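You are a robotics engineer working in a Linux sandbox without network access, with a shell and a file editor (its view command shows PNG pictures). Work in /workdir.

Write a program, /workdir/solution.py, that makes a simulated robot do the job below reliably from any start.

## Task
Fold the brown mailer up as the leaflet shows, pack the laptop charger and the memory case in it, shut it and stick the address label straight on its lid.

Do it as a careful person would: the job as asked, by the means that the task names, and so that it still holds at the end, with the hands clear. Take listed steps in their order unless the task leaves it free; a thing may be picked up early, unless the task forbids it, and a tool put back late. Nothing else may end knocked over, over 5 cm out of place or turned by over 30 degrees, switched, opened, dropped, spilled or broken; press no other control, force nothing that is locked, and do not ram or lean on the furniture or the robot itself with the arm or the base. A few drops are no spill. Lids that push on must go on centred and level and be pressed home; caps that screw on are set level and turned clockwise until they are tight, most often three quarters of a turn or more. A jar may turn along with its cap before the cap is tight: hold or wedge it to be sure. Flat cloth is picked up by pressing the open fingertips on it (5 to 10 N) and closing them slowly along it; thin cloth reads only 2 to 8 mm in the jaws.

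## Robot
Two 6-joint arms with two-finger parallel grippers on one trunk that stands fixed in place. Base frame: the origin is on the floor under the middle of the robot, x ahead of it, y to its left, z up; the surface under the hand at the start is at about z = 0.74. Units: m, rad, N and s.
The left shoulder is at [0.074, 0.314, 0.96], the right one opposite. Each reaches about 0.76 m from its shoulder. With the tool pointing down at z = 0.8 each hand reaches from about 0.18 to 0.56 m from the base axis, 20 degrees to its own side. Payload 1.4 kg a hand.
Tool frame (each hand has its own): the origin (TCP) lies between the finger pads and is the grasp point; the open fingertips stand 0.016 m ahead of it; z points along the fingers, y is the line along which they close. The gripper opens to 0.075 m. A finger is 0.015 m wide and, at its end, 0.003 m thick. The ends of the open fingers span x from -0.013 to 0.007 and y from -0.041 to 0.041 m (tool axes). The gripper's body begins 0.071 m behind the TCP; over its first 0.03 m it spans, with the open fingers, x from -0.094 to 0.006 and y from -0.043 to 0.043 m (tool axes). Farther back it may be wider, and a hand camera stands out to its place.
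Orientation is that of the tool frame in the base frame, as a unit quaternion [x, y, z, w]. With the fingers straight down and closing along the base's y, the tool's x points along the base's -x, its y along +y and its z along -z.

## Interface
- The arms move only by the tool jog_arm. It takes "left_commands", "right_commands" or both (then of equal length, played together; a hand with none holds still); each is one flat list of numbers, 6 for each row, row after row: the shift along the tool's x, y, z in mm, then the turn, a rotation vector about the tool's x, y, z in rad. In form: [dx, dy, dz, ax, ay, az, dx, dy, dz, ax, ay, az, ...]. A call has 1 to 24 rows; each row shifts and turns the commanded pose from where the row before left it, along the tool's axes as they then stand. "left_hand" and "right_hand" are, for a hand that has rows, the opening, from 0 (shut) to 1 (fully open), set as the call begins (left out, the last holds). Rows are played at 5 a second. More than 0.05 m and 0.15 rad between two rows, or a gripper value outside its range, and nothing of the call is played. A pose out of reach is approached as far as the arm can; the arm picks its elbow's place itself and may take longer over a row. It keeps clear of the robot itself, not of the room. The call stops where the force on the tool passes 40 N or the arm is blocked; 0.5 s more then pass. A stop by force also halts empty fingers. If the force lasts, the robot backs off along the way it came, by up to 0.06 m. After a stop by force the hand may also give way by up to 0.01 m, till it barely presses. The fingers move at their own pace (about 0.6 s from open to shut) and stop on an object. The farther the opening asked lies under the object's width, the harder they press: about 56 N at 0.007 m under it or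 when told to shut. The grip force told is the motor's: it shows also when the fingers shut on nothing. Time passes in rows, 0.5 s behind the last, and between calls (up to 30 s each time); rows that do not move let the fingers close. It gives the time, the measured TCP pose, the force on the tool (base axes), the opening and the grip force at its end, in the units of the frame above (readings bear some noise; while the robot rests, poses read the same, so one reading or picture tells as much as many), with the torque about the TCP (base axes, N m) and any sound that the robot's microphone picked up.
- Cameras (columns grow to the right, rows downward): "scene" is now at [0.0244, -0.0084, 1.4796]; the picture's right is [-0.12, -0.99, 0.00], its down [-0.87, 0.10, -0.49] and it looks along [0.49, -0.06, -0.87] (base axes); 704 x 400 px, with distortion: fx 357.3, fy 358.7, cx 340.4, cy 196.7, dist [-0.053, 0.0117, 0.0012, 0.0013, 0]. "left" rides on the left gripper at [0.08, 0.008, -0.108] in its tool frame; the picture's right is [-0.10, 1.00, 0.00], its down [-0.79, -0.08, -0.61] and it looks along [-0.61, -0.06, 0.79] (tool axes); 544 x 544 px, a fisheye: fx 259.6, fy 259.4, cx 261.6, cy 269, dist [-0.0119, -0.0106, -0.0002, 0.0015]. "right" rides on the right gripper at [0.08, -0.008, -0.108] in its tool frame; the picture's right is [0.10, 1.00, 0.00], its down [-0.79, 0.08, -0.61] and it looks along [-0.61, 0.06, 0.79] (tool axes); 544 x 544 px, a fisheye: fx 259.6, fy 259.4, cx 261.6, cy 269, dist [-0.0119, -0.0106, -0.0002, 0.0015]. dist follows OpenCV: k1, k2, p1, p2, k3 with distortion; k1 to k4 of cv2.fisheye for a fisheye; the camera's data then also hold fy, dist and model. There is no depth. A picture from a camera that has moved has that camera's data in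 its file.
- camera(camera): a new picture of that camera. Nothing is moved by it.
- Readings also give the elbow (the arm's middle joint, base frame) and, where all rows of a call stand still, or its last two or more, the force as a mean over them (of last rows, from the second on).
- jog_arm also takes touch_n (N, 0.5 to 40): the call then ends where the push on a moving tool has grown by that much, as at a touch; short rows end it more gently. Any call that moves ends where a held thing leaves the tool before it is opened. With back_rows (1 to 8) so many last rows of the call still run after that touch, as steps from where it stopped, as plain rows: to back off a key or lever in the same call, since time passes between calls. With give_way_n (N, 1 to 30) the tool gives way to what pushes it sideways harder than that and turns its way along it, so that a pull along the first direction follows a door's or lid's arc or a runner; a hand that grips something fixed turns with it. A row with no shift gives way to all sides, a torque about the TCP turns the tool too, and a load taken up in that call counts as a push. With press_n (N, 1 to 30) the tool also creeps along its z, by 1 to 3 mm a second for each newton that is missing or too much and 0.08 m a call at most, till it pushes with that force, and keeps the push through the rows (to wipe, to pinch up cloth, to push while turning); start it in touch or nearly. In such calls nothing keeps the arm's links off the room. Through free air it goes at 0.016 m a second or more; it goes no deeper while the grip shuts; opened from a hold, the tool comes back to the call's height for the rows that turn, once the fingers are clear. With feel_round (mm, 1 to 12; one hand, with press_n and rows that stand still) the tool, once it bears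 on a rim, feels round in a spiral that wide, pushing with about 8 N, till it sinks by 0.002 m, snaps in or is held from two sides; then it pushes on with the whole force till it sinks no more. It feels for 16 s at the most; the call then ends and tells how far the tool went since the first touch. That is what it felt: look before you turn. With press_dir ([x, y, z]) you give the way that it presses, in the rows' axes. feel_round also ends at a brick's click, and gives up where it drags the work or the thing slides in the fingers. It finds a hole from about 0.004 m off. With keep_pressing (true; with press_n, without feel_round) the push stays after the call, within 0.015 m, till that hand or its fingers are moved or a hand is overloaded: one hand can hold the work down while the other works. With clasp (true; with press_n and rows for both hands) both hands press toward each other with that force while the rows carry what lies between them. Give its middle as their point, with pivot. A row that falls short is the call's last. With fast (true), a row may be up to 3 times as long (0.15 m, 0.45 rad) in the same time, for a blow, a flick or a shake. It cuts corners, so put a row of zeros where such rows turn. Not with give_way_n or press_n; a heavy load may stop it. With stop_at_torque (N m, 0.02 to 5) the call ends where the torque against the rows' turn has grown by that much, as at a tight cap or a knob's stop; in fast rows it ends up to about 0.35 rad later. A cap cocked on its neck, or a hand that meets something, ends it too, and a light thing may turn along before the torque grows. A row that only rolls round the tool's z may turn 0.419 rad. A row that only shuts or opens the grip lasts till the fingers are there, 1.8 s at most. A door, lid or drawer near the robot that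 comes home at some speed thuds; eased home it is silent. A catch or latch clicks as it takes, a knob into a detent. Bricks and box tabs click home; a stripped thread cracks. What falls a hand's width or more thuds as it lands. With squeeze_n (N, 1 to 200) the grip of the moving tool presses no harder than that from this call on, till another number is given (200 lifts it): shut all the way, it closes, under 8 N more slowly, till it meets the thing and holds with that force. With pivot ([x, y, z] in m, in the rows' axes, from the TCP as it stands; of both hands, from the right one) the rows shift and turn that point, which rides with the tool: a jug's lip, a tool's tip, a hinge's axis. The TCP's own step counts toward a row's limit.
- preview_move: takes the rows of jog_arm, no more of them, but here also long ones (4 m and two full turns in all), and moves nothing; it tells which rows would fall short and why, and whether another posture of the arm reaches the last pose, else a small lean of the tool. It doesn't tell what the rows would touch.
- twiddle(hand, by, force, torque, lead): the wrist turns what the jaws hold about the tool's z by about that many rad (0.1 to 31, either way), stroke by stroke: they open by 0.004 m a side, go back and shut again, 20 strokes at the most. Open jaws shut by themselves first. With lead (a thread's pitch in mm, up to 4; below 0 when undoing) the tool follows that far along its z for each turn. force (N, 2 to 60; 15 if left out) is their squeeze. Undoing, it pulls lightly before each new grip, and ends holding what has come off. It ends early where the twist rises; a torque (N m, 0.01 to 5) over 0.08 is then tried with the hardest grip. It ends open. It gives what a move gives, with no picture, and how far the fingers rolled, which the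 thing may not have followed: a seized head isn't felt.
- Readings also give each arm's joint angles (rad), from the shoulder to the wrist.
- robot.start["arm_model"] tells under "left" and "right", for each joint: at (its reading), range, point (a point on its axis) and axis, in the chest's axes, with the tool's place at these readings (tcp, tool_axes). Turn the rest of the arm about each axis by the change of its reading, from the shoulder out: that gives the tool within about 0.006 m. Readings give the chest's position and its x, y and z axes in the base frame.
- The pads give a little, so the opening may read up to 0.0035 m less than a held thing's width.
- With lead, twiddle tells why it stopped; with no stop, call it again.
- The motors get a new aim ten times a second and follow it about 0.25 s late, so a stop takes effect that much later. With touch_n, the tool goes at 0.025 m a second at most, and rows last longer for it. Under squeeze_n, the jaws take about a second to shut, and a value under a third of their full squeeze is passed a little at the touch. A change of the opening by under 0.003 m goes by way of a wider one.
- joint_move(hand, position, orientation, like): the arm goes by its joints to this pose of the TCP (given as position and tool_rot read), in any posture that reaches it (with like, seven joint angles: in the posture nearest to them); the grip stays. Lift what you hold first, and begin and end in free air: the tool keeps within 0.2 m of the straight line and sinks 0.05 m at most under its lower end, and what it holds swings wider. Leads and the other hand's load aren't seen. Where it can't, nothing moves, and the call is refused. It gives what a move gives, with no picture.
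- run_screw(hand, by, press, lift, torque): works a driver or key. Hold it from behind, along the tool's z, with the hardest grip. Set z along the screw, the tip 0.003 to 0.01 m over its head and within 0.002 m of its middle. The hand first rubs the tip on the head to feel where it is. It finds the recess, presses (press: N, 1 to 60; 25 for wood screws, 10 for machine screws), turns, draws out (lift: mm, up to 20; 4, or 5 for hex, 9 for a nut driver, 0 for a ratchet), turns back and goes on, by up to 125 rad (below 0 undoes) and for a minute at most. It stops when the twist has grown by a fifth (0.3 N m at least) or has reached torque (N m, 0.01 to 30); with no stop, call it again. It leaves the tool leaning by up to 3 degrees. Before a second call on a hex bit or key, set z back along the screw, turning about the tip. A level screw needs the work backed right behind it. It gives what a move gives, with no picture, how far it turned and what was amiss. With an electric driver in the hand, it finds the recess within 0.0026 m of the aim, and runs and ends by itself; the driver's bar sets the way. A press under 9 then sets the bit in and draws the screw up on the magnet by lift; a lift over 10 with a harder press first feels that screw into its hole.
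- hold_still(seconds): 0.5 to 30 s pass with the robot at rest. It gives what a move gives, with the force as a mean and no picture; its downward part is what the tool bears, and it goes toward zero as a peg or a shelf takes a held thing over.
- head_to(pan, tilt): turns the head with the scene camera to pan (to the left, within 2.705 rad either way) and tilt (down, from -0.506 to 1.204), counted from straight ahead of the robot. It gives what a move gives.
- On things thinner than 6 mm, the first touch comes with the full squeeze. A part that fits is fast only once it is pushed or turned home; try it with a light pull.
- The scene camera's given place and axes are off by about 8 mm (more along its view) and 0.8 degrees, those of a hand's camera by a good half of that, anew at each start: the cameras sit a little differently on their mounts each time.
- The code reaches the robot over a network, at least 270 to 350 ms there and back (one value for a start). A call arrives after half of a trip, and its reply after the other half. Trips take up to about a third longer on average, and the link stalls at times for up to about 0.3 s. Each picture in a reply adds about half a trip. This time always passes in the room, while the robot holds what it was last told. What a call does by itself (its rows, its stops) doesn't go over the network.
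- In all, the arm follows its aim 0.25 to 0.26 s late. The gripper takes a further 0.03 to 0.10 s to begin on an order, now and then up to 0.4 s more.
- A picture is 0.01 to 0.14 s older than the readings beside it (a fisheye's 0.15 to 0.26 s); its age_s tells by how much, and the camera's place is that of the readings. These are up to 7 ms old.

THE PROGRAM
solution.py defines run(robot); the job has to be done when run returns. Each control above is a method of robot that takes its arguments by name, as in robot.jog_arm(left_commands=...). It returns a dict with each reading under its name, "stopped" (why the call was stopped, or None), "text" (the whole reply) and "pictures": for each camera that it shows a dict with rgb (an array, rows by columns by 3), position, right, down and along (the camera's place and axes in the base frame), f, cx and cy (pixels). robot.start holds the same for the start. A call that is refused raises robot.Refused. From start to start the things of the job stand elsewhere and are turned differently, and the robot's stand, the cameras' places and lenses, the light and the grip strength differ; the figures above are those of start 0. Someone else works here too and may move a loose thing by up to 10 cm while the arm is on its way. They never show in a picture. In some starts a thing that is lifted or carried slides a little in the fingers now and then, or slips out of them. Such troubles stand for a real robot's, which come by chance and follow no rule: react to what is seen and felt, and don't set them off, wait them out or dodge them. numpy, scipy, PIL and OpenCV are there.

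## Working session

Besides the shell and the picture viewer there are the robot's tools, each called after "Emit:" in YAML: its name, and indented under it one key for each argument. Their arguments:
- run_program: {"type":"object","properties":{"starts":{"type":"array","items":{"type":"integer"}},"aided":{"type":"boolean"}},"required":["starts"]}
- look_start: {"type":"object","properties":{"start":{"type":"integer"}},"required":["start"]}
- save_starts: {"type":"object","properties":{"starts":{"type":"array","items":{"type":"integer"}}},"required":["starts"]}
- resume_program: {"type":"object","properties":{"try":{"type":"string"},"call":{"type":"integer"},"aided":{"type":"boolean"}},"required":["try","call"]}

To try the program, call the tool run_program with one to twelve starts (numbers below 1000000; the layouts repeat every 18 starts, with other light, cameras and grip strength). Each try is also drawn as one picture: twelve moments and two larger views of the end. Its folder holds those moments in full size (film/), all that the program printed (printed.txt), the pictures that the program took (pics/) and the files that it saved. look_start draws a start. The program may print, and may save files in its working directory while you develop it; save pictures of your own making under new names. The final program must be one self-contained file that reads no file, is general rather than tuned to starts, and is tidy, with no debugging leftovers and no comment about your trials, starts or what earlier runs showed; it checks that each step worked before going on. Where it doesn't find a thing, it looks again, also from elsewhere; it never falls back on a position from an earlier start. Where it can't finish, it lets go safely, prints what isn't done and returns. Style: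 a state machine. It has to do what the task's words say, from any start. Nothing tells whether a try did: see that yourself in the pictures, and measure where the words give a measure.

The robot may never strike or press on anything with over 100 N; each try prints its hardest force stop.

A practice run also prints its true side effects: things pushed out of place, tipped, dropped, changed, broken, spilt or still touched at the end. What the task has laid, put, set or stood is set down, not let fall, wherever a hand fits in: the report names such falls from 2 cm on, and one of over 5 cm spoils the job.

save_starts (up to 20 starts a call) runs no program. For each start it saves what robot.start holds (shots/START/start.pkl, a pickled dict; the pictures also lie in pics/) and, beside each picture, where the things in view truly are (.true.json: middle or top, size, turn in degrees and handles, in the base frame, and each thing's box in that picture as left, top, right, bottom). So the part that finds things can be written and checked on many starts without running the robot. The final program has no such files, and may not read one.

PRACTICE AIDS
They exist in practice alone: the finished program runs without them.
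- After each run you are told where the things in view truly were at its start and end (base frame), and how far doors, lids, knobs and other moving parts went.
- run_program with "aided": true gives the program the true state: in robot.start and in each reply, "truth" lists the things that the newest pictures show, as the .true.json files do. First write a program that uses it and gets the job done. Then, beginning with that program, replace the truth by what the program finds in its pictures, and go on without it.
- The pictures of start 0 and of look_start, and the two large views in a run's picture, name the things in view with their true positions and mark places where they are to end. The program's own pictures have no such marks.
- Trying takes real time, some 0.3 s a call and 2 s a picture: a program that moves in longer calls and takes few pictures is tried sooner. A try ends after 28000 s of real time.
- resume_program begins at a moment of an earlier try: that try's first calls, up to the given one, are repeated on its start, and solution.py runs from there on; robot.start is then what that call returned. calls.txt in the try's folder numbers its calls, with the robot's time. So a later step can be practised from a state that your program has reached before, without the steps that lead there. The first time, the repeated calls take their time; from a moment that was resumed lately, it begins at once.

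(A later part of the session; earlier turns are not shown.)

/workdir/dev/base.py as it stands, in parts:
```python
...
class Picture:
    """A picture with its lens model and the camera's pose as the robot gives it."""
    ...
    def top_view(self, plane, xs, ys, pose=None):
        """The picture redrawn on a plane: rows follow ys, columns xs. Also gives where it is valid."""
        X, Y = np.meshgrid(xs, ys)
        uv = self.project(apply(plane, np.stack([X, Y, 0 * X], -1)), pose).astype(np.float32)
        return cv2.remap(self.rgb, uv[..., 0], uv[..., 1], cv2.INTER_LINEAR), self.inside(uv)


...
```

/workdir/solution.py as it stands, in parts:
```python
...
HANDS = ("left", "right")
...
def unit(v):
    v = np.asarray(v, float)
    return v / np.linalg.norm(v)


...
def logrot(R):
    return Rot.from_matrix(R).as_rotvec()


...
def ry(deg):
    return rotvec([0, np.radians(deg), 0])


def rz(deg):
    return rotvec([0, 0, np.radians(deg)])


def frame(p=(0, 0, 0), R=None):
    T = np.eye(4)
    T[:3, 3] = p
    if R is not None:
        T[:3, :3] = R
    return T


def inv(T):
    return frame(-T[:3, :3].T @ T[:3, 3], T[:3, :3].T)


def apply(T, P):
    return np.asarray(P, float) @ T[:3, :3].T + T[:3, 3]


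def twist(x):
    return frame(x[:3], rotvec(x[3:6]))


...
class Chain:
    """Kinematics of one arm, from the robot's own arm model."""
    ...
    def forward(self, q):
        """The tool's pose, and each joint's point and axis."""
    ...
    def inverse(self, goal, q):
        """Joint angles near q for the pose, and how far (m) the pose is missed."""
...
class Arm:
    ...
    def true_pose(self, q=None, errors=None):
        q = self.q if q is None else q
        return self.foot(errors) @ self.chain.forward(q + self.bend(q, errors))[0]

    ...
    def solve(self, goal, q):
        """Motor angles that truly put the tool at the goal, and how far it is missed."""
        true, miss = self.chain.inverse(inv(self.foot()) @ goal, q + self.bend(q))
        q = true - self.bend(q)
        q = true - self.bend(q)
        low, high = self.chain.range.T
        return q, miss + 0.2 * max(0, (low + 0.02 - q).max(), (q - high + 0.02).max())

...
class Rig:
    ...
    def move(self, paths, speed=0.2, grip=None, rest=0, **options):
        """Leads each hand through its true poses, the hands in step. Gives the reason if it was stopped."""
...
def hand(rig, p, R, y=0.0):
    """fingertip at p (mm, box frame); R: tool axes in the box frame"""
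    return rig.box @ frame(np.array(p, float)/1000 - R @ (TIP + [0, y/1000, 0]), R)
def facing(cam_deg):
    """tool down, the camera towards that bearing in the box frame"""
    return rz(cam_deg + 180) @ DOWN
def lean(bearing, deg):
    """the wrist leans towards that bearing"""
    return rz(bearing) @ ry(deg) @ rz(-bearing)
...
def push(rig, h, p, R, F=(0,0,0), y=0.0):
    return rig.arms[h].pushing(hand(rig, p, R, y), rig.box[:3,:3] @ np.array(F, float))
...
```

```bash
mkdir -p /workdir/sim; cd /workdir; cat > sim/replica.py <<'EOF'
"""A rough stand-in for the robot and the mailer, for designing motions (dev only)."""
import numpy as np, mujoco, pickle, cv2, sys
from scipy.spatial import ConvexHull
from scipy.spatial.transform import Rotation as Rot
sys.path.insert(0,'/workdir')
import solution as S
K = np.array([80,80,80,30,11.5,10.0]); KD = np.array([5,5,5,1.5,1.0,0.8]); FR = np.array([0.45,0.75,0.7,0.22,0.085,0.06])
def v(a): return ' '.join(f'{x:.6g}' for x in np.ravel(a))
def quat(R): return np.roll(Rot.from_matrix(R).as_quat(),1)
def panels():
    P = [('base',None,None,None,[(-98,-61.5),(98,-61.5),(98,61.5),(-98,61.5)],0),
         ('F','base',(0,-61.5),(-1,0,0),[(-95,-61.5),(95,-61.5),(95,-124.5),(-95,-124.5)],190),
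         ('B','base',(0,61.5),(1,0,0),[(-95,61.5),(95,61.5),(95,124.3),(-95,124.3)],190),
         ('L','B',(0,124.3),(1,0,0),[(-87.3,124.3),(87.3,124.3),(87.3,244),(-87.3,244)],175),
         ('T','L',(0,244),(1,0,0),[(-83,244),(83,244),(83,285),(78,297),(66,302),(-66,302),(-78,297),(-83,285)],166)]
    for n,s in (('l',-1),('r',1)):
        ax=(0,-s,0); m=lambda L,t=1:[(s*x,t*y) for x,y in L]
        ear=[(95,65),(153,66),(153,107),(128,121),(95,123)]
        P += [(n+'fe','F',(s*95,0),ax,m(ear,-1),58),(n+'be','B',(s*95,0),ax,m(ear),58),
              (n+'o','base',(s*98.3,0),ax,m([(98.3,-62),(161.3,-62),(161.3,62),(98.3,62)]),123),
              (n+'t',n+'o',(s*161.3,0),ax,m([(161.3,-59),(168,-59),(168,59),(161.3,59)]),118),
              (n+'i',n+'t',(s*168,0),ax,m([(168,-59),(229,-56.6),(229,56.6),(168,59)]),118),
              (n+'w','L',(s*87.3,0),ax,m([(87.3,126),(97,128),(108,134),(120,146),(132,162),(142,178),(142,221),(87.3,237)]),111)]
    return P
class Refused(Exception): pass
class Sim:
    Refused = Refused
    def __init__(s, start=16, box=(0.38,0,-90), angles={}, items=None, mu=(0.45,0.4,0.6,1.2), kh=1.3, extra='', fr=1.0, charger=0.2):
        s.start = st = pickle.load(open(f'/workdir/shots/{start}/start.pkl','rb'))
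        s.chain = {h:S.Chain(st,h) for h in S.HANDS}; meshes=[]; s.kh=kh
        def mesh(P):
            meshes.append(f'<mesh name="m{len(meshes)}" vertex="{v(P)}"/>'); return f'type="mesh" mesh="m{len(meshes)-1}"'
        def blk(x,y,z): return np.array([(a,b,c) for a in x for b in y for c in z],float)
        arms=''; act=''
        for bit,(h,c) in zip((1,2), s.chain.items()):
            T=c.tool; tl=lambda P: S.apply(T,np.array(P,float)/1000); col=f'contype="{bit}" conaffinity="{12+3-bit}" friction="{mu[2]}" priority="2" rgba="0.35 0.35 0.38 1"'
            def cyl(a,b,r,n=10):
                a,b=np.array(a),np.array(b); d=S.unit(b-a); e=S.unit(np.cross(d,[0.3,0.5,0.8])); f=np.cross(d,e)
                return [p+r*(np.cos(t)*e+np.sin(t)*f) for p in (a,b) for t in np.arange(n)*2*np.pi/n]
            p=c.points; G={i:[] for i in range(6)}
            G[1]=[('upper',cyl(p[1],p[2],0.035))]; G[2]=[('fore',cyl(p[2]+[0,0,0.045],p[3],0.033))]
            G[3]=[('j4',cyl(p[3]-0.035*c.axes[3],p[3]+0.035*c.axes[3],0.03)),('j5',cyl(p[4]-0.005*c.axes[4],p[4]+0.06*c.axes[4],0.03))]
            G[4]=[('j6',cyl(tl((-44,0,-145)),tl((-44,0,-195)),0.03))]
            G[5]=[('body',tl(blk((-97,6),(-42,42),(-58,-85)))),('motor',cyl(tl((-44,0,-85)),tl((-44,0,-145)),0.029)),
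                  ('camera',tl(blk((66,104),(-20,20),(-104,-142)))),('strut',tl(np.r_[blk((-20,),(-12,12),(-100,-135)),blk((70,),(-12,12),(-120,-140))]))]
            for i in range(6):
                arms+=f'<body name="{h}{i}" gravcomp="1"><inertial pos="{v(p[min(i+1,5)])}" mass="{[0.5,1,0.8,0.4,0.4,0.6][i]}" diaginertia="0.002 0.002 0.002"/><joint name="{h}{i}" pos="{v(p[i])}" axis="{v(c.axes[i])}" ref="{c.at[i]}" armature="{0.03 if i<3 else 0.004}" frictionloss="{FR[i]*fr}" damping="{KD[i]}" solimpfriction="0.999 0.9999 0.001" solreffriction="0.004 1"/>'
                act+=f'<position joint="{h}{i}" kp="{K[i]}"/>'
                for n,P in G[i]: arms+=f'<geom name="{h[0].upper()}:{n}" {mesh(P)} {col}/>'
            arms+=f'<site name="{h}" pos="{v(T[:3,3])}" quat="{v(quat(T[:3,:3]))}"/>'
            for sg in (1,-1):
                arms+=f'<body name="{h}f{sg}" gravcomp="1"><inertial pos="{v(tl((0,0,-30)))}" mass="0.05" diaginertia="5e-5 5e-5 5e-5"/><joint name="{h}f{sg}" type="slide" axis="{v(sg*T[:3,1])}" range="0 0.0375" armature="1" damping="150"/>'
                lev=[(16,-4,3,3),(0,-18,4,3.5),(-12,-29,7,5),(-57,-85,24,16)]
                for k,(a,b) in enumerate(zip(lev,lev[1:])):
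                    P=[(x,sg*y,z) for z,x0,t,t0 in (a,b) for x,y in ((6,0.2),(6,t),(x0,0.2),(x0,t0))]
                    arms+=f'<geom name="{h[0].upper()}:f{"+" if sg>0 else "-"}{k}" {mesh(tl(P))} {col}/>'
                P=[(x,sg*y,z) for x,z in ((5.8,15.7),(-3.8,15.7),(-17,0),(-17,-20),(5.8,-20)) for y in (0,1)]
                arms+=f'<geom name="{h[0].upper()}:pad{"+" if sg>0 else "-"}" {mesh(tl(P))} '+col.replace(f'friction="{mu[2]}"',f'friction="{mu[3]}"')+'/></body>'
            arms+='</body>'*6
            act+=f'<position name="{h}g" joint="{h}f1" kp="32000" forcerange="-112 112"/>'
        P=panels(); s.names=[p[0] for p in P[1:]]; s.k=np.array([p[5] for p in P[1:]])/1000*kh
        def body(n):
            _,par,pt,ax,poly,ln=[p for p in P if p[0]==n][0]
            o=f'<body name="{n}"'+(f' pos="{box[0]} {box[1]} 0.74" quat="{v(quat(S.rz(box[2])))}"><freejoint name="box"/>' if par is None else f'><joint name="{n}" pos="{pt[0]/1000} {pt[1]/1000} 0.0014" axis="{v(ax)}" stiffness="{ln/1000*kh}" damping="{ln/1000*0.03}" armature="3e-5" range="-1.6 3.1"/>')
            o+=f'<geom name="{n}" {mesh([(x/1000,y/1000,z) for x,y in poly for z in (0,0.0028)])} density="170" contype="4" conaffinity="15" friction="{mu[1]}" rgba="0.75 0.56 0.36 1"/>'
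            return o+''.join(body(p[0]) for p in P if p[1]==n)+'</body>'
        it=''
        B=S.frame([box[0],box[1],0.74],S.rz(box[2]))
        for (n,sz,m,rgb),pose in zip((('charger',(105,44,22),charger,'0.1 0.1 0.1'),('case',(82,42,16),0.03,'0.2 0.4 0.8')), items or []):
            T=B@S.frame(np.r_[pose[:2],sz[2]/2+3]/1000,S.rz(pose[2]))
            it+=f'<body name="{n}" pos="{v(T[:3,3])}" quat="{v(quat(T[:3,:3]))}"><freejoint/><geom name="{n}" type="box" size="{v(np.array(sz)/2000)}" mass="{m}" contype="4" conaffinity="15" friction="0.5" rgba="{rgb} 1"/></body>'
        bx=body('base')
        xml=f'''<mujoco><compiler angle="radian"/><option timestep="0.001" integrator="implicitfast" cone="elliptic" impratio="20" iterations="30" tolerance="1e-7"/>
<default><geom solref="0.003 1" solimp="0.98 0.998 0.0005"/></default><asset>{''.join(meshes)}</asset><worldbody>
<geom name="table" type="plane" size="1 1 0.1" pos="0 0 0.74" contype="8" conaffinity="7" friction="{mu[0]}" priority="1"/>
<geom name="platform" type="box" size="0.115 0.26 0.1" pos="0.045 0 0.79" contype="8" conaffinity="3" rgba="0.3 0.3 0.3 1"/>
{extra}{arms}{bx}{it}</worldbody><equality>{''.join(f'<joint joint1="{h}f1" joint2="{h}f-1" solref="0.003 1" solimp="0.99 0.999 0.001"/>' for h in S.HANDS)}</equality><actuator>{act}</actuator></mujoco>'''
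        s.m=m=mujoco.MjModel.from_xml_string(xml); s.d=d=mujoco.MjData(m)
        s.qa={h:np.array([m.joint(f'{h}{i}').qposadr[0] for i in range(6)]) for h in S.HANDS}
        s.ha=np.array([m.joint(n).qposadr[0] for n in s.names]); s.ca={'left':0,'right':7}
        s.rest=np.zeros(len(s.ha)); s.locked={}; s.sounds=[]
        for n,a in angles.items():
            a=a if isinstance(a,tuple) else (a,a); i=s.names.index(n); d.qpos[s.ha[i]]=np.radians(a[0]); s.rest[i]=np.radians(a[1])
        s.cmd={}; s.q={}; s.w={}; s.wf={}; s.qf={}; s.touch={}; s.frames=[]; s.film=0; s.near=1; s.sq={}
        for h,c in s.chain.items():
            s.place(h, S.frame([0.3,0.36*(1 if h=='left' else -1),0.98],S.DOWN))
        mujoco.mj_forward(m,d); s.gname=[m.geom(i).name for i in range(m.ngeom)]
        s.run(0.3); s.touch={}
        s.start=dict(st); s.start.update({k:x for k,x in s.reply().items() if k!='pictures'})
    def place(s,h,T,w=0.075):
        c=s.chain[h]; s.q[h]=c.inverse(T,c.at)[0]; s.qf[h]=s.q[h].copy(); s.cmd[h]=c.forward(s.q[h])[0]; s.d.qpos[s.qa[h]]=s.q[h]; s.w[h]=s.wf[h]=w
        for sg in (1,-1): s.d.qpos[s.m.joint(f'{h}f{sg}').qposadr[0]]=w/2
    def angles(s): return dict(zip(s.names,np.degrees(s.d.qpos[s.ha])))
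    def boxpose(s):
        b=s.d.body('base'); return S.frame(b.xpos,b.xmat.reshape(3,3))
    def force(s,h):
        c=s.chain[h]; q=s.d.qpos[s.qa[h]]; T,P,A=c.forward(q); J=np.c_[np.cross(A,T[:3,3]-P),A]
        return -np.linalg.solve(J.T@J+1e-6*np.eye(6), J.T@(K*(s.qf[h]-q)))
    def run(s,seconds,targets={}):
        m,d=s.m,s.d; n=max(1,int(round(seconds/0.01))); q0=dict(s.q); f6=np.zeros(6)
        for i in range(n):
            for h in S.HANDS:
                if h in targets: s.q[h]=q0[h]+(targets[h]-q0[h])*(i+1)/n
                s.qf[h]+= (s.q[h]-s.qf[h])*0.06; s.wf[h]+=np.clip(s.w[h]-s.wf[h],-0.00125,0.00125)
                d.ctrl[s.ca[h]:s.ca[h]+6]=s.qf[h]; d.ctrl[s.ca[h]+6]=s.wf[h]/2
            a=d.qpos[s.ha]; y=np.radians(14); s.rest=np.clip(s.rest,0.59*(a-y),0.59*(a+y)+s.back(a)); m.qpos_spring[s.ha]=s.rest
            for n_ in 'lr':
                i0=s.names.index(n_+'o')
                tip=S.apply(S.inv(s.boxpose())@S.frame(d.body(n_+'i').xpos,d.body(n_+'i').xmat.reshape(3,3)),[0.23*(1 if n_=='r' else -1),0,0.0014])
                if n_ not in s.locked and abs(tip[0])>0.0895 and abs(tip[0])<0.1 and tip[2]<0.006 and a[i0]>1:
                    s.locked[n_]=1; s.sounds.append('click'); m.jnt_stiffness[[m.joint(n_+k).id for k in 'oti']]=30; m.dof_damping[[m.joint(n_+k).dofadr[0] for k in 'oti']]=0.3
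                if n_ in s.locked: m.qpos_spring[s.ha[i0:i0+3]]=np.pi/2
            mujoco.mj_step(m,d,10)
            if i%5==0:
                for j in range(d.ncon):
                    g=sorted((s.gname[d.contact[j].geom1],s.gname[d.contact[j].geom2]))
                    if ':' in g[0] or ':' in g[1]:
                        mujoco.mj_contactForce(m,d,j,f6); k='~'.join(g); s.touch[k]=max(s.touch.get(k,0),f6[0])
    def back(s,a): return 0.0
    def reply(s,stopped=None):
        r=dict(stopped=stopped,text=' '.join(s.sounds)+(stopped or ''),t=s.d.time,pictures={}); s.sounds=[]
        for h,c in s.chain.items():
            q=s.d.qpos[s.qa[h]]; T=c.forward(q)[0]; q7=np.zeros(7); q7[c.used]=q; F=s.force(h)
            r.update({h+'_position':T[:3,3],h+'_tool_rot':Rot.from_matrix(T[:3,:3]).as_quat(),h+'_joint angles':q7,h+'_ft_force':F[:3],h+'_wrist_torque':F[3:],
                      h+'_gripper_width':2*s.d.joint(h+'f1').qpos[0],h+'_gripper_force':abs(s.d.actuator(h+'g').force[0])/2})
        return r
    def jog_arm(s,**k):
        rows={h:np.array(k[h+'_commands']).reshape(-1,6) for h in S.HANDS if h+'_commands' in k}; n=len(next(iter(rows.values()))); assert n<=24
        s.run(0.15)
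        for h in rows:
            if h+'_hand' in k: s.w[h]=k[h+'_hand']*0.075
            if 'squeeze_n' in k: s.m.actuator(h+'g').forcerange[:]=np.array([-2,2])*min(56,k['squeeze_n'])
        stopped=None
        for i in range(n):
            tg={}
            for h,R in rows.items():
                assert np.linalg.norm(R[i,:3])<=50.01 and np.linalg.norm(R[i,3:])<=0.1501, R[i]
                s.cmd[h]=s.cmd[h]@S.twist(np.r_[R[i,:3]/1000,R[i,3:]]); tg[h]=s.chain[h].inverse(s.cmd[h],s.q[h])[0]
            s.run(0.2,tg)
            if s.film and i%s.film==0: s.frames.append(s.d.qpos.copy())
            for h in rows:
                if np.linalg.norm(s.force(h)[:3])>40: stopped='force'
            if stopped:
                for h in rows: s.q[h]=s.d.qpos[s.qa[h]].copy(); s.cmd[h]=s.chain[h].forward(s.q[h])[0]
                break
        s.run(0.5); r=s.reply(stopped); s.run(0.15); return r
    def hold_still(s,seconds): s.run(min(seconds,1.5)); return s.reply()
    def head_to(s,**k): return s.reply()
    def camera(s,camera): return dict(pictures={camera:s.start['pictures'][camera]})
    def gap(s):
        m,d=s.m,s.d; L=[i for i,n in enumerate(s.gname) if n[:2]=='L:']; R=[i for i,n in enumerate(s.gname) if n[:2]=='R:']
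        return min((mujoco.mj_geomDistance(m,d,i,j,0.1,None),s.gname[i]+s.gname[j]) for i in L for j in R)
    def faces(s):
        if not hasattr(s,'_faces'):
            s._faces=[]; m=s.m
            for g in range(m.ngeom):
                if m.geom_type[g]==7: i=m.geom_dataid[g]; V=m.mesh_vert[m.mesh_vertadr[i]:m.mesh_vertadr[i]+m.mesh_vertnum[i]].astype(float)
                elif m.geom_type[g]==6: V=np.array([(a,b,c) for a in (-1,1) for b in (-1,1) for c in (-1,1)])*m.geom_size[g]
                else: continue
                H=ConvexHull(V); s._faces.append((g,V,H.simplices,H.equations[:,:3]))
        return s._faces
    def draw(s,az=-60,el=30,at=(0,0,70),span=0.5,size=(400,340),B=None,hide=('platform','upper')):
        B=s.boxpose() if B is None else B; d=s.d; W,H=size; img=np.full((H,W,3),235,np.uint8); Z=np.full((H,W),-9.0)
        back=S.rz(az)@S.ry(-el)@[1,0,0]; right=S.rz(az)@[0,1,0]; C=B[:3,:3]@np.array([right,-np.cross(back,right),back]).T; c=S.apply(B,np.array(at)/1000); k=W/span
        for g,V,F,N in s.faces():
            if any(x in s.gname[g] for x in hide): continue
            R=C.T@d.geom_xmat[g].reshape(3,3); P=V@R.T+C.T@(d.geom_xpos[g]-c); N=N@R.T; uv=P[:,:2]*k+[W/2,H/2]
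            for f,n in zip(F,N):
                if n[2]<1e-3: continue
                x0,y0=np.maximum(np.floor(uv[f].min(0)).astype(int),0); x1,y1=np.minimum(np.ceil(uv[f].max(0)).astype(int)+1,[W,H])
                if x1<=x0 or y1<=y0: continue
                mk=np.zeros((y1-y0,x1-x0),np.uint8); cv2.fillConvexPoly(mk,np.round((uv[f]-[x0,y0])*16).astype(np.int32),1,shift=4)
                z=P[f[0],2]-(n[0]*(np.arange(x0,x1)-uv[f[0],0])[None]+n[1]*(np.arange(y0,y1)-uv[f[0],1])[:,None])/k/n[2]
                z=np.clip(z,P[f,2].min(),P[f,2].max()); ok=(mk>0)&(z>Z[y0:y1,x0:x1]); Z[y0:y1,x0:x1][ok]=z[ok]
                img[y0:y1,x0:x1][ok]=np.clip(s.m.geom_rgba[g,2::-1]*255*(0.75+0.55*(n@[-0.45,-0.65,0.6])),0,255)
        e=(np.abs(cv2.Laplacian(Z,cv2.CV_64F))>0.004); img[e]=img[e]//2
        return img
EOF
cat > sim/harness.py <<'EOF'
import sys, os, time, numpy as np, cv2
sys.path[:0]=['/workdir','/workdir/sim']
os.makedirs('/tmp/dry',exist_ok=True); os.chdir('/tmp/dry')
import solution as S
from replica import Sim
np.set_printoptions(precision=1,suppress=True,linewidth=200)
PICS=[]; VIEW=[dict(az=-60,el=30)]
def setup(err=(0,0,0,0), cls=None, quiet=False, **k):
    sim=Sim(**k); rig=(cls or S.Rig)(sim); sim.n=0
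    B=sim.boxpose(); rig.box=S.frame([B[0,3],B[1,3],0.74],B[:3,:3])@S.frame(np.array(err[:3])/1000,S.rz(err[3])); sim.B0=B; sim.quiet=quiet
    return sim,rig
def status(rig,tag='',hands=S.HANDS,pic=False):
    sim=rig.robot
    if sim.quiet: return
    B=S.inv(rig.box); o=f'{sim.d.time:5.1f} {tag:8s}'
    for h in hands:
        a=rig.arms[h]; o+=f" {h[0]}{np.round(S.apply(B@a.true_pose(),S.TIP)*1000).astype(int)}F{np.round(B[:3,:3]@a.force).astype(int)}w{a.width*1000:.0f}"
    D=S.inv(sim.B0)@sim.boxpose(); r=np.degrees(S.logrot(D[:3,:3]))
    o+=' '+' '.join(f'{n}={a:.0f}' for n,a in sim.angles().items() if abs(a)>2)
    if np.abs(D[:3,3]).max()>0.001 or np.abs(r).max()>0.6: o+=f' BOX{D[:3,3]*1000}{r}'
    g=sim.gap()
    if g[0]<0.02: o+=f' GAP {g[0]*1000:.0f} {g[1]}'
    print(o,' '.join(f'{k}:{f:.0f}' for k,f in sim.touch.items() if f>0.2), rig.reply['text']); sim.touch={}
    if pic:
        for v in VIEW:
            im=sim.draw(B=sim.B0,**v); cv2.putText(im,tag,(4,16),0,0.5,(0,0,200),1); PICS.append(im)
def save(cols=4):
    if not PICS: return
    while len(PICS)%cols: PICS.append(PICS[0]*0+255)
    cv2.imwrite('/workdir/tmp/a.png',np.vstack([np.hstack(PICS[i:i+cols]) for i in range(0,len(PICS),cols)]))
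EOF
cat > sim/t1.py <<'EOF'
from harness import *
from solution import *
t0=time.time()
sim,rig=setup(box=(0.372,-0.023,-96)); L,R=HANDS
X=-40; R0=facing(180); sy=np.sign((R0@[0,1,0])[1])
def pin(roll,yb,w,F): return push(rig,L,(X,yb,2.8),lean(90,roll)@R0,F,sy*w/2)
rig.move({L:[hand(rig,(X,-54,60),R0,sy*37.5),hand(rig,(X,-54,12),lean(90,-2)@R0,sy*37.5),hand(rig,(X,-54,2),lean(90,-2)@R0,sy*37.5)]}); status(rig,'near',[L],1)
rig.move({L:[pin(-2,-54,75,(0,0,-25))]},speed=0.08); status(rig,'down',[L])
rig.move({L:[pin(-2,-54,60,(0,0,-25))]},grip={L:0.06},rest=1); status(rig,'pinch',[L],1)
for roll in (5,12,20,30):
    rig.move({L:[pin(roll,-54,60,(0,0,-25))]},speed=0.05); status(rig,'roll',[L],roll==30)
rig.move({L:[pin(30,-57,66,(0,0,-15))]},grip={L:0.075},rest=1); status(rig,'open',[L],1)
save(); print(time.time()-t0)
EOF
cd sim && python3 t1.py
```

```text
  4.3 near     l[-38 -89   6]F[1 2 3]w75   
  5.9 down     l[-40 -91   1]F[ 0  1 25]w75  L:f+0~base:11 L:f-0~table:14 
  7.1 pinch    l[-39 -93   2]F[ -4 -10  26]w62  L:f-0~table:14 L:f+0~base:27 F~L:pad-:21 F~L:f+0:13 
  8.3 roll     l[-39 -93   6]F[ -5 -11  26]w61 F=8 L:f+0~base:22 F~L:f+0:13 F~L:pad-:8 
  9.5 roll     l[-39 -93  10]F[ -5 -11  26]w61 F=15 L:f+0~base:24 F~L:f+0:3 F~L:pad-:13 
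 10.7 roll     l[-39 -91  14]F[ -6 -13  26]w60 F=23 L:f+0~base:24 F~L:pad-:11 
 11.7 roll     l[-39 -91  15]F[5 7 2]w60 F=25 L:f+0~base:23 F~L:pad-:9 force
 13.1 open     l[-39 -93  23]F[ -6 -13  17]w74 F=6 BOX[ 0.6  1.8 -0. ][ 0.  -0.   0.2] L:f+0~base:16 F~L:pad-:1 
2.861112117767334
```

View /workdir/tmp/a.png

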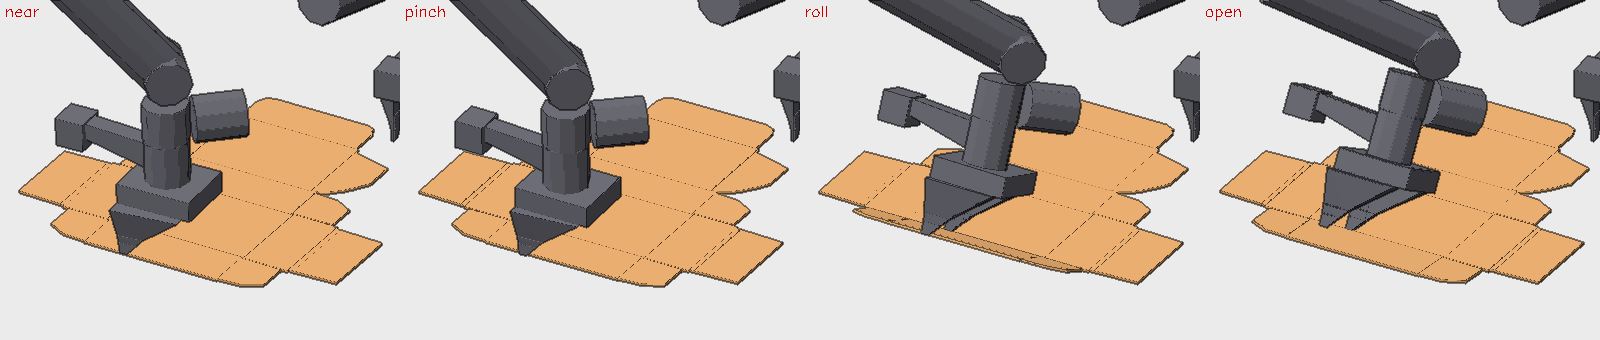

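```bash
cd /workdir; sed -i 's/J.T@(K\*(s.qf\[h\]-q)))/J.T@(K*(s.qf[h]-q)-KD*s.d.qvel[s.qa[h]]))/' sim/replica.py; cat > tmp/lay.py <<'EOF'
import sys,json,pickle,numpy as np,cv2
sys.path.insert(0,'/workdir'); import solution as S
ims=[]
for i in range(18):
    T={}
    for c in ['scene','left','right']:
        for x in json.load(open(f'/workdir/shots/{i}/pics/000_{c}.true.json'))['things']: T[x['name']]=x
    st=pickle.load(open(f'/workdir/shots/{i}/start.pkl','rb')); p=S.Picture(st['pictures']['scene'])
    k=0.0036
    xs=np.arange(0.8,0.12,-k); ys=np.arange(0.56,-0.6,-k)
    v,ok=p.top_view(S.frame([0,0,0.74]),xs,ys); im=np.ascontiguousarray(v.transpose(1,0,2)[...,::-1])
    px=lambda P: np.round(np.c_[(0.56-P[:,1])/k,(0.8-P[:,0])/k]*8).astype(np.int32)
    def poly(c,yaw,P,col): cv2.polylines(im,[px(np.array(c[:2])+P@S.rz(yaw)[:2,:2].T)],True,col,1,cv2.LINE_AA,3)
    sq=np.array([(-1,-1),(1,-1),(1,1),(-1,1)])/2
    poly(T['brown mailer']['centre'],T['brown mailer']['yaw'],S.OUTLINE,(255,255,255))
    poly((0.37,0.0),-90,S.OUTLINE,(0,0,255))
    for n,col in (('label feeder',(0,255,255)),('address label',(255,0,255)),('laptop charger',(0,255,0)),('memory case',(255,128,0))):
        if n in T: poly(T[n]['centre'],T[n]['yaw'],sq*T[n]['size'][:2],col)
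    cv2.putText(im,str(i),(3,16),0,0.6,(0,0,255),2); ims.append(im)
ims+= [ims[0]*0]*2
cv2.imwrite('/workdir/tmp/a.png',np.vstack([np.hstack(ims[j:j+5]) for j in range(0,20,5)]))
EOF
python3 tmp/lay.py
```

```text
(no output)
```

View /workdir/tmp/a.png

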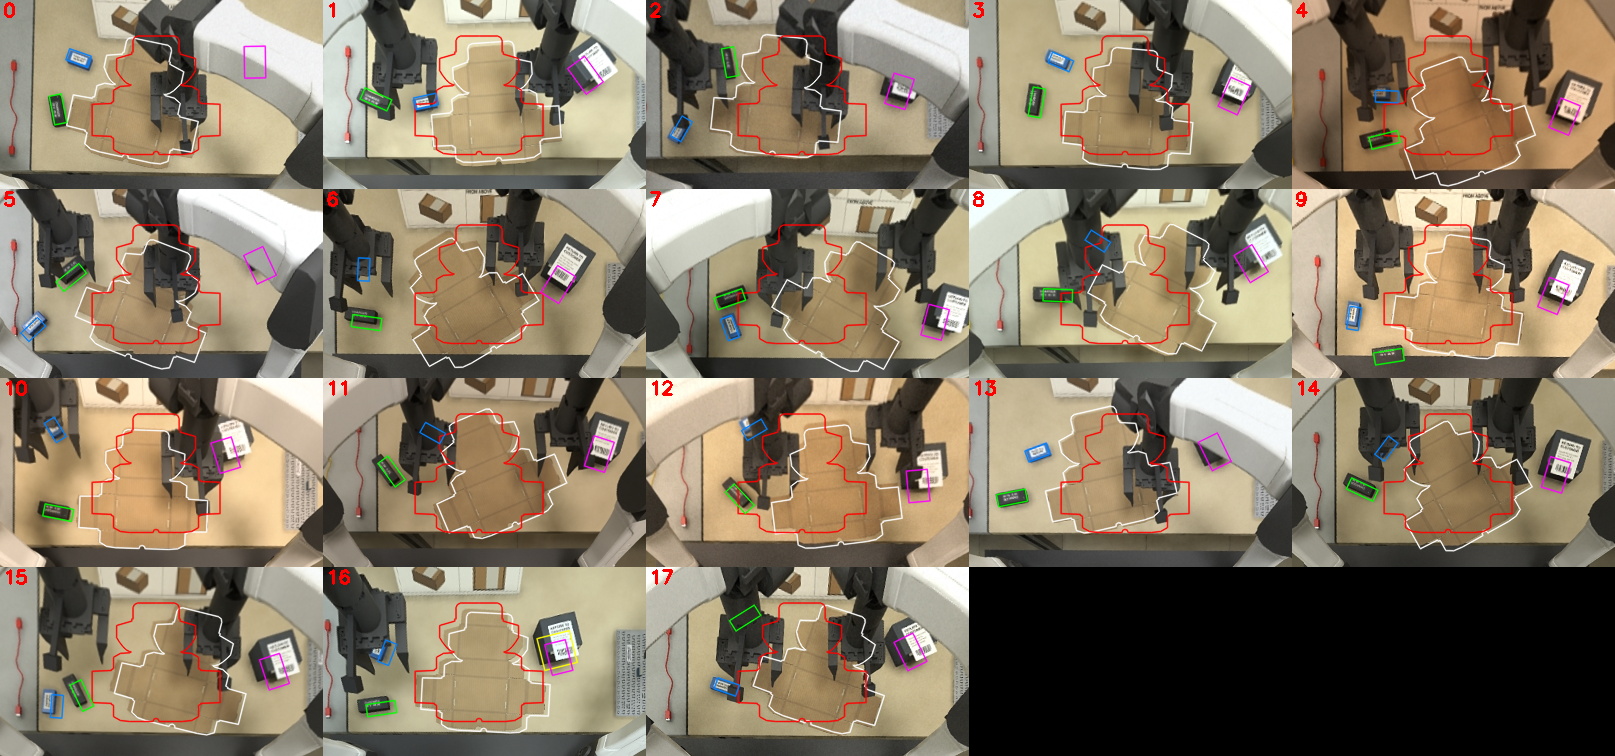

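```bash
cd /workdir; ls; cat build.sh; wc -l dev/*.py sim/*.py
```

```text
__pycache__
build.sh
dev
pics
runs
shots
sim
solution.py
start0
tmp
cd /workdir/dev; cat base.py blank.py arm.py rig.py dbg.py "$@" > ../solution.py; python3 -m py_compile ../solution.py
  101 dev/arm.py
  169 dev/base.py
  129 dev/blank.py
   95 dev/dbg.py
   56 dev/exp1.py
   33 dev/exp2.py
   32 dev/exp3.py
   17 dev/exp4.py
   76 dev/rig.py
   30 sim/harness.py
  177 sim/replica.py
   13 sim/t1.py
  928 total
```

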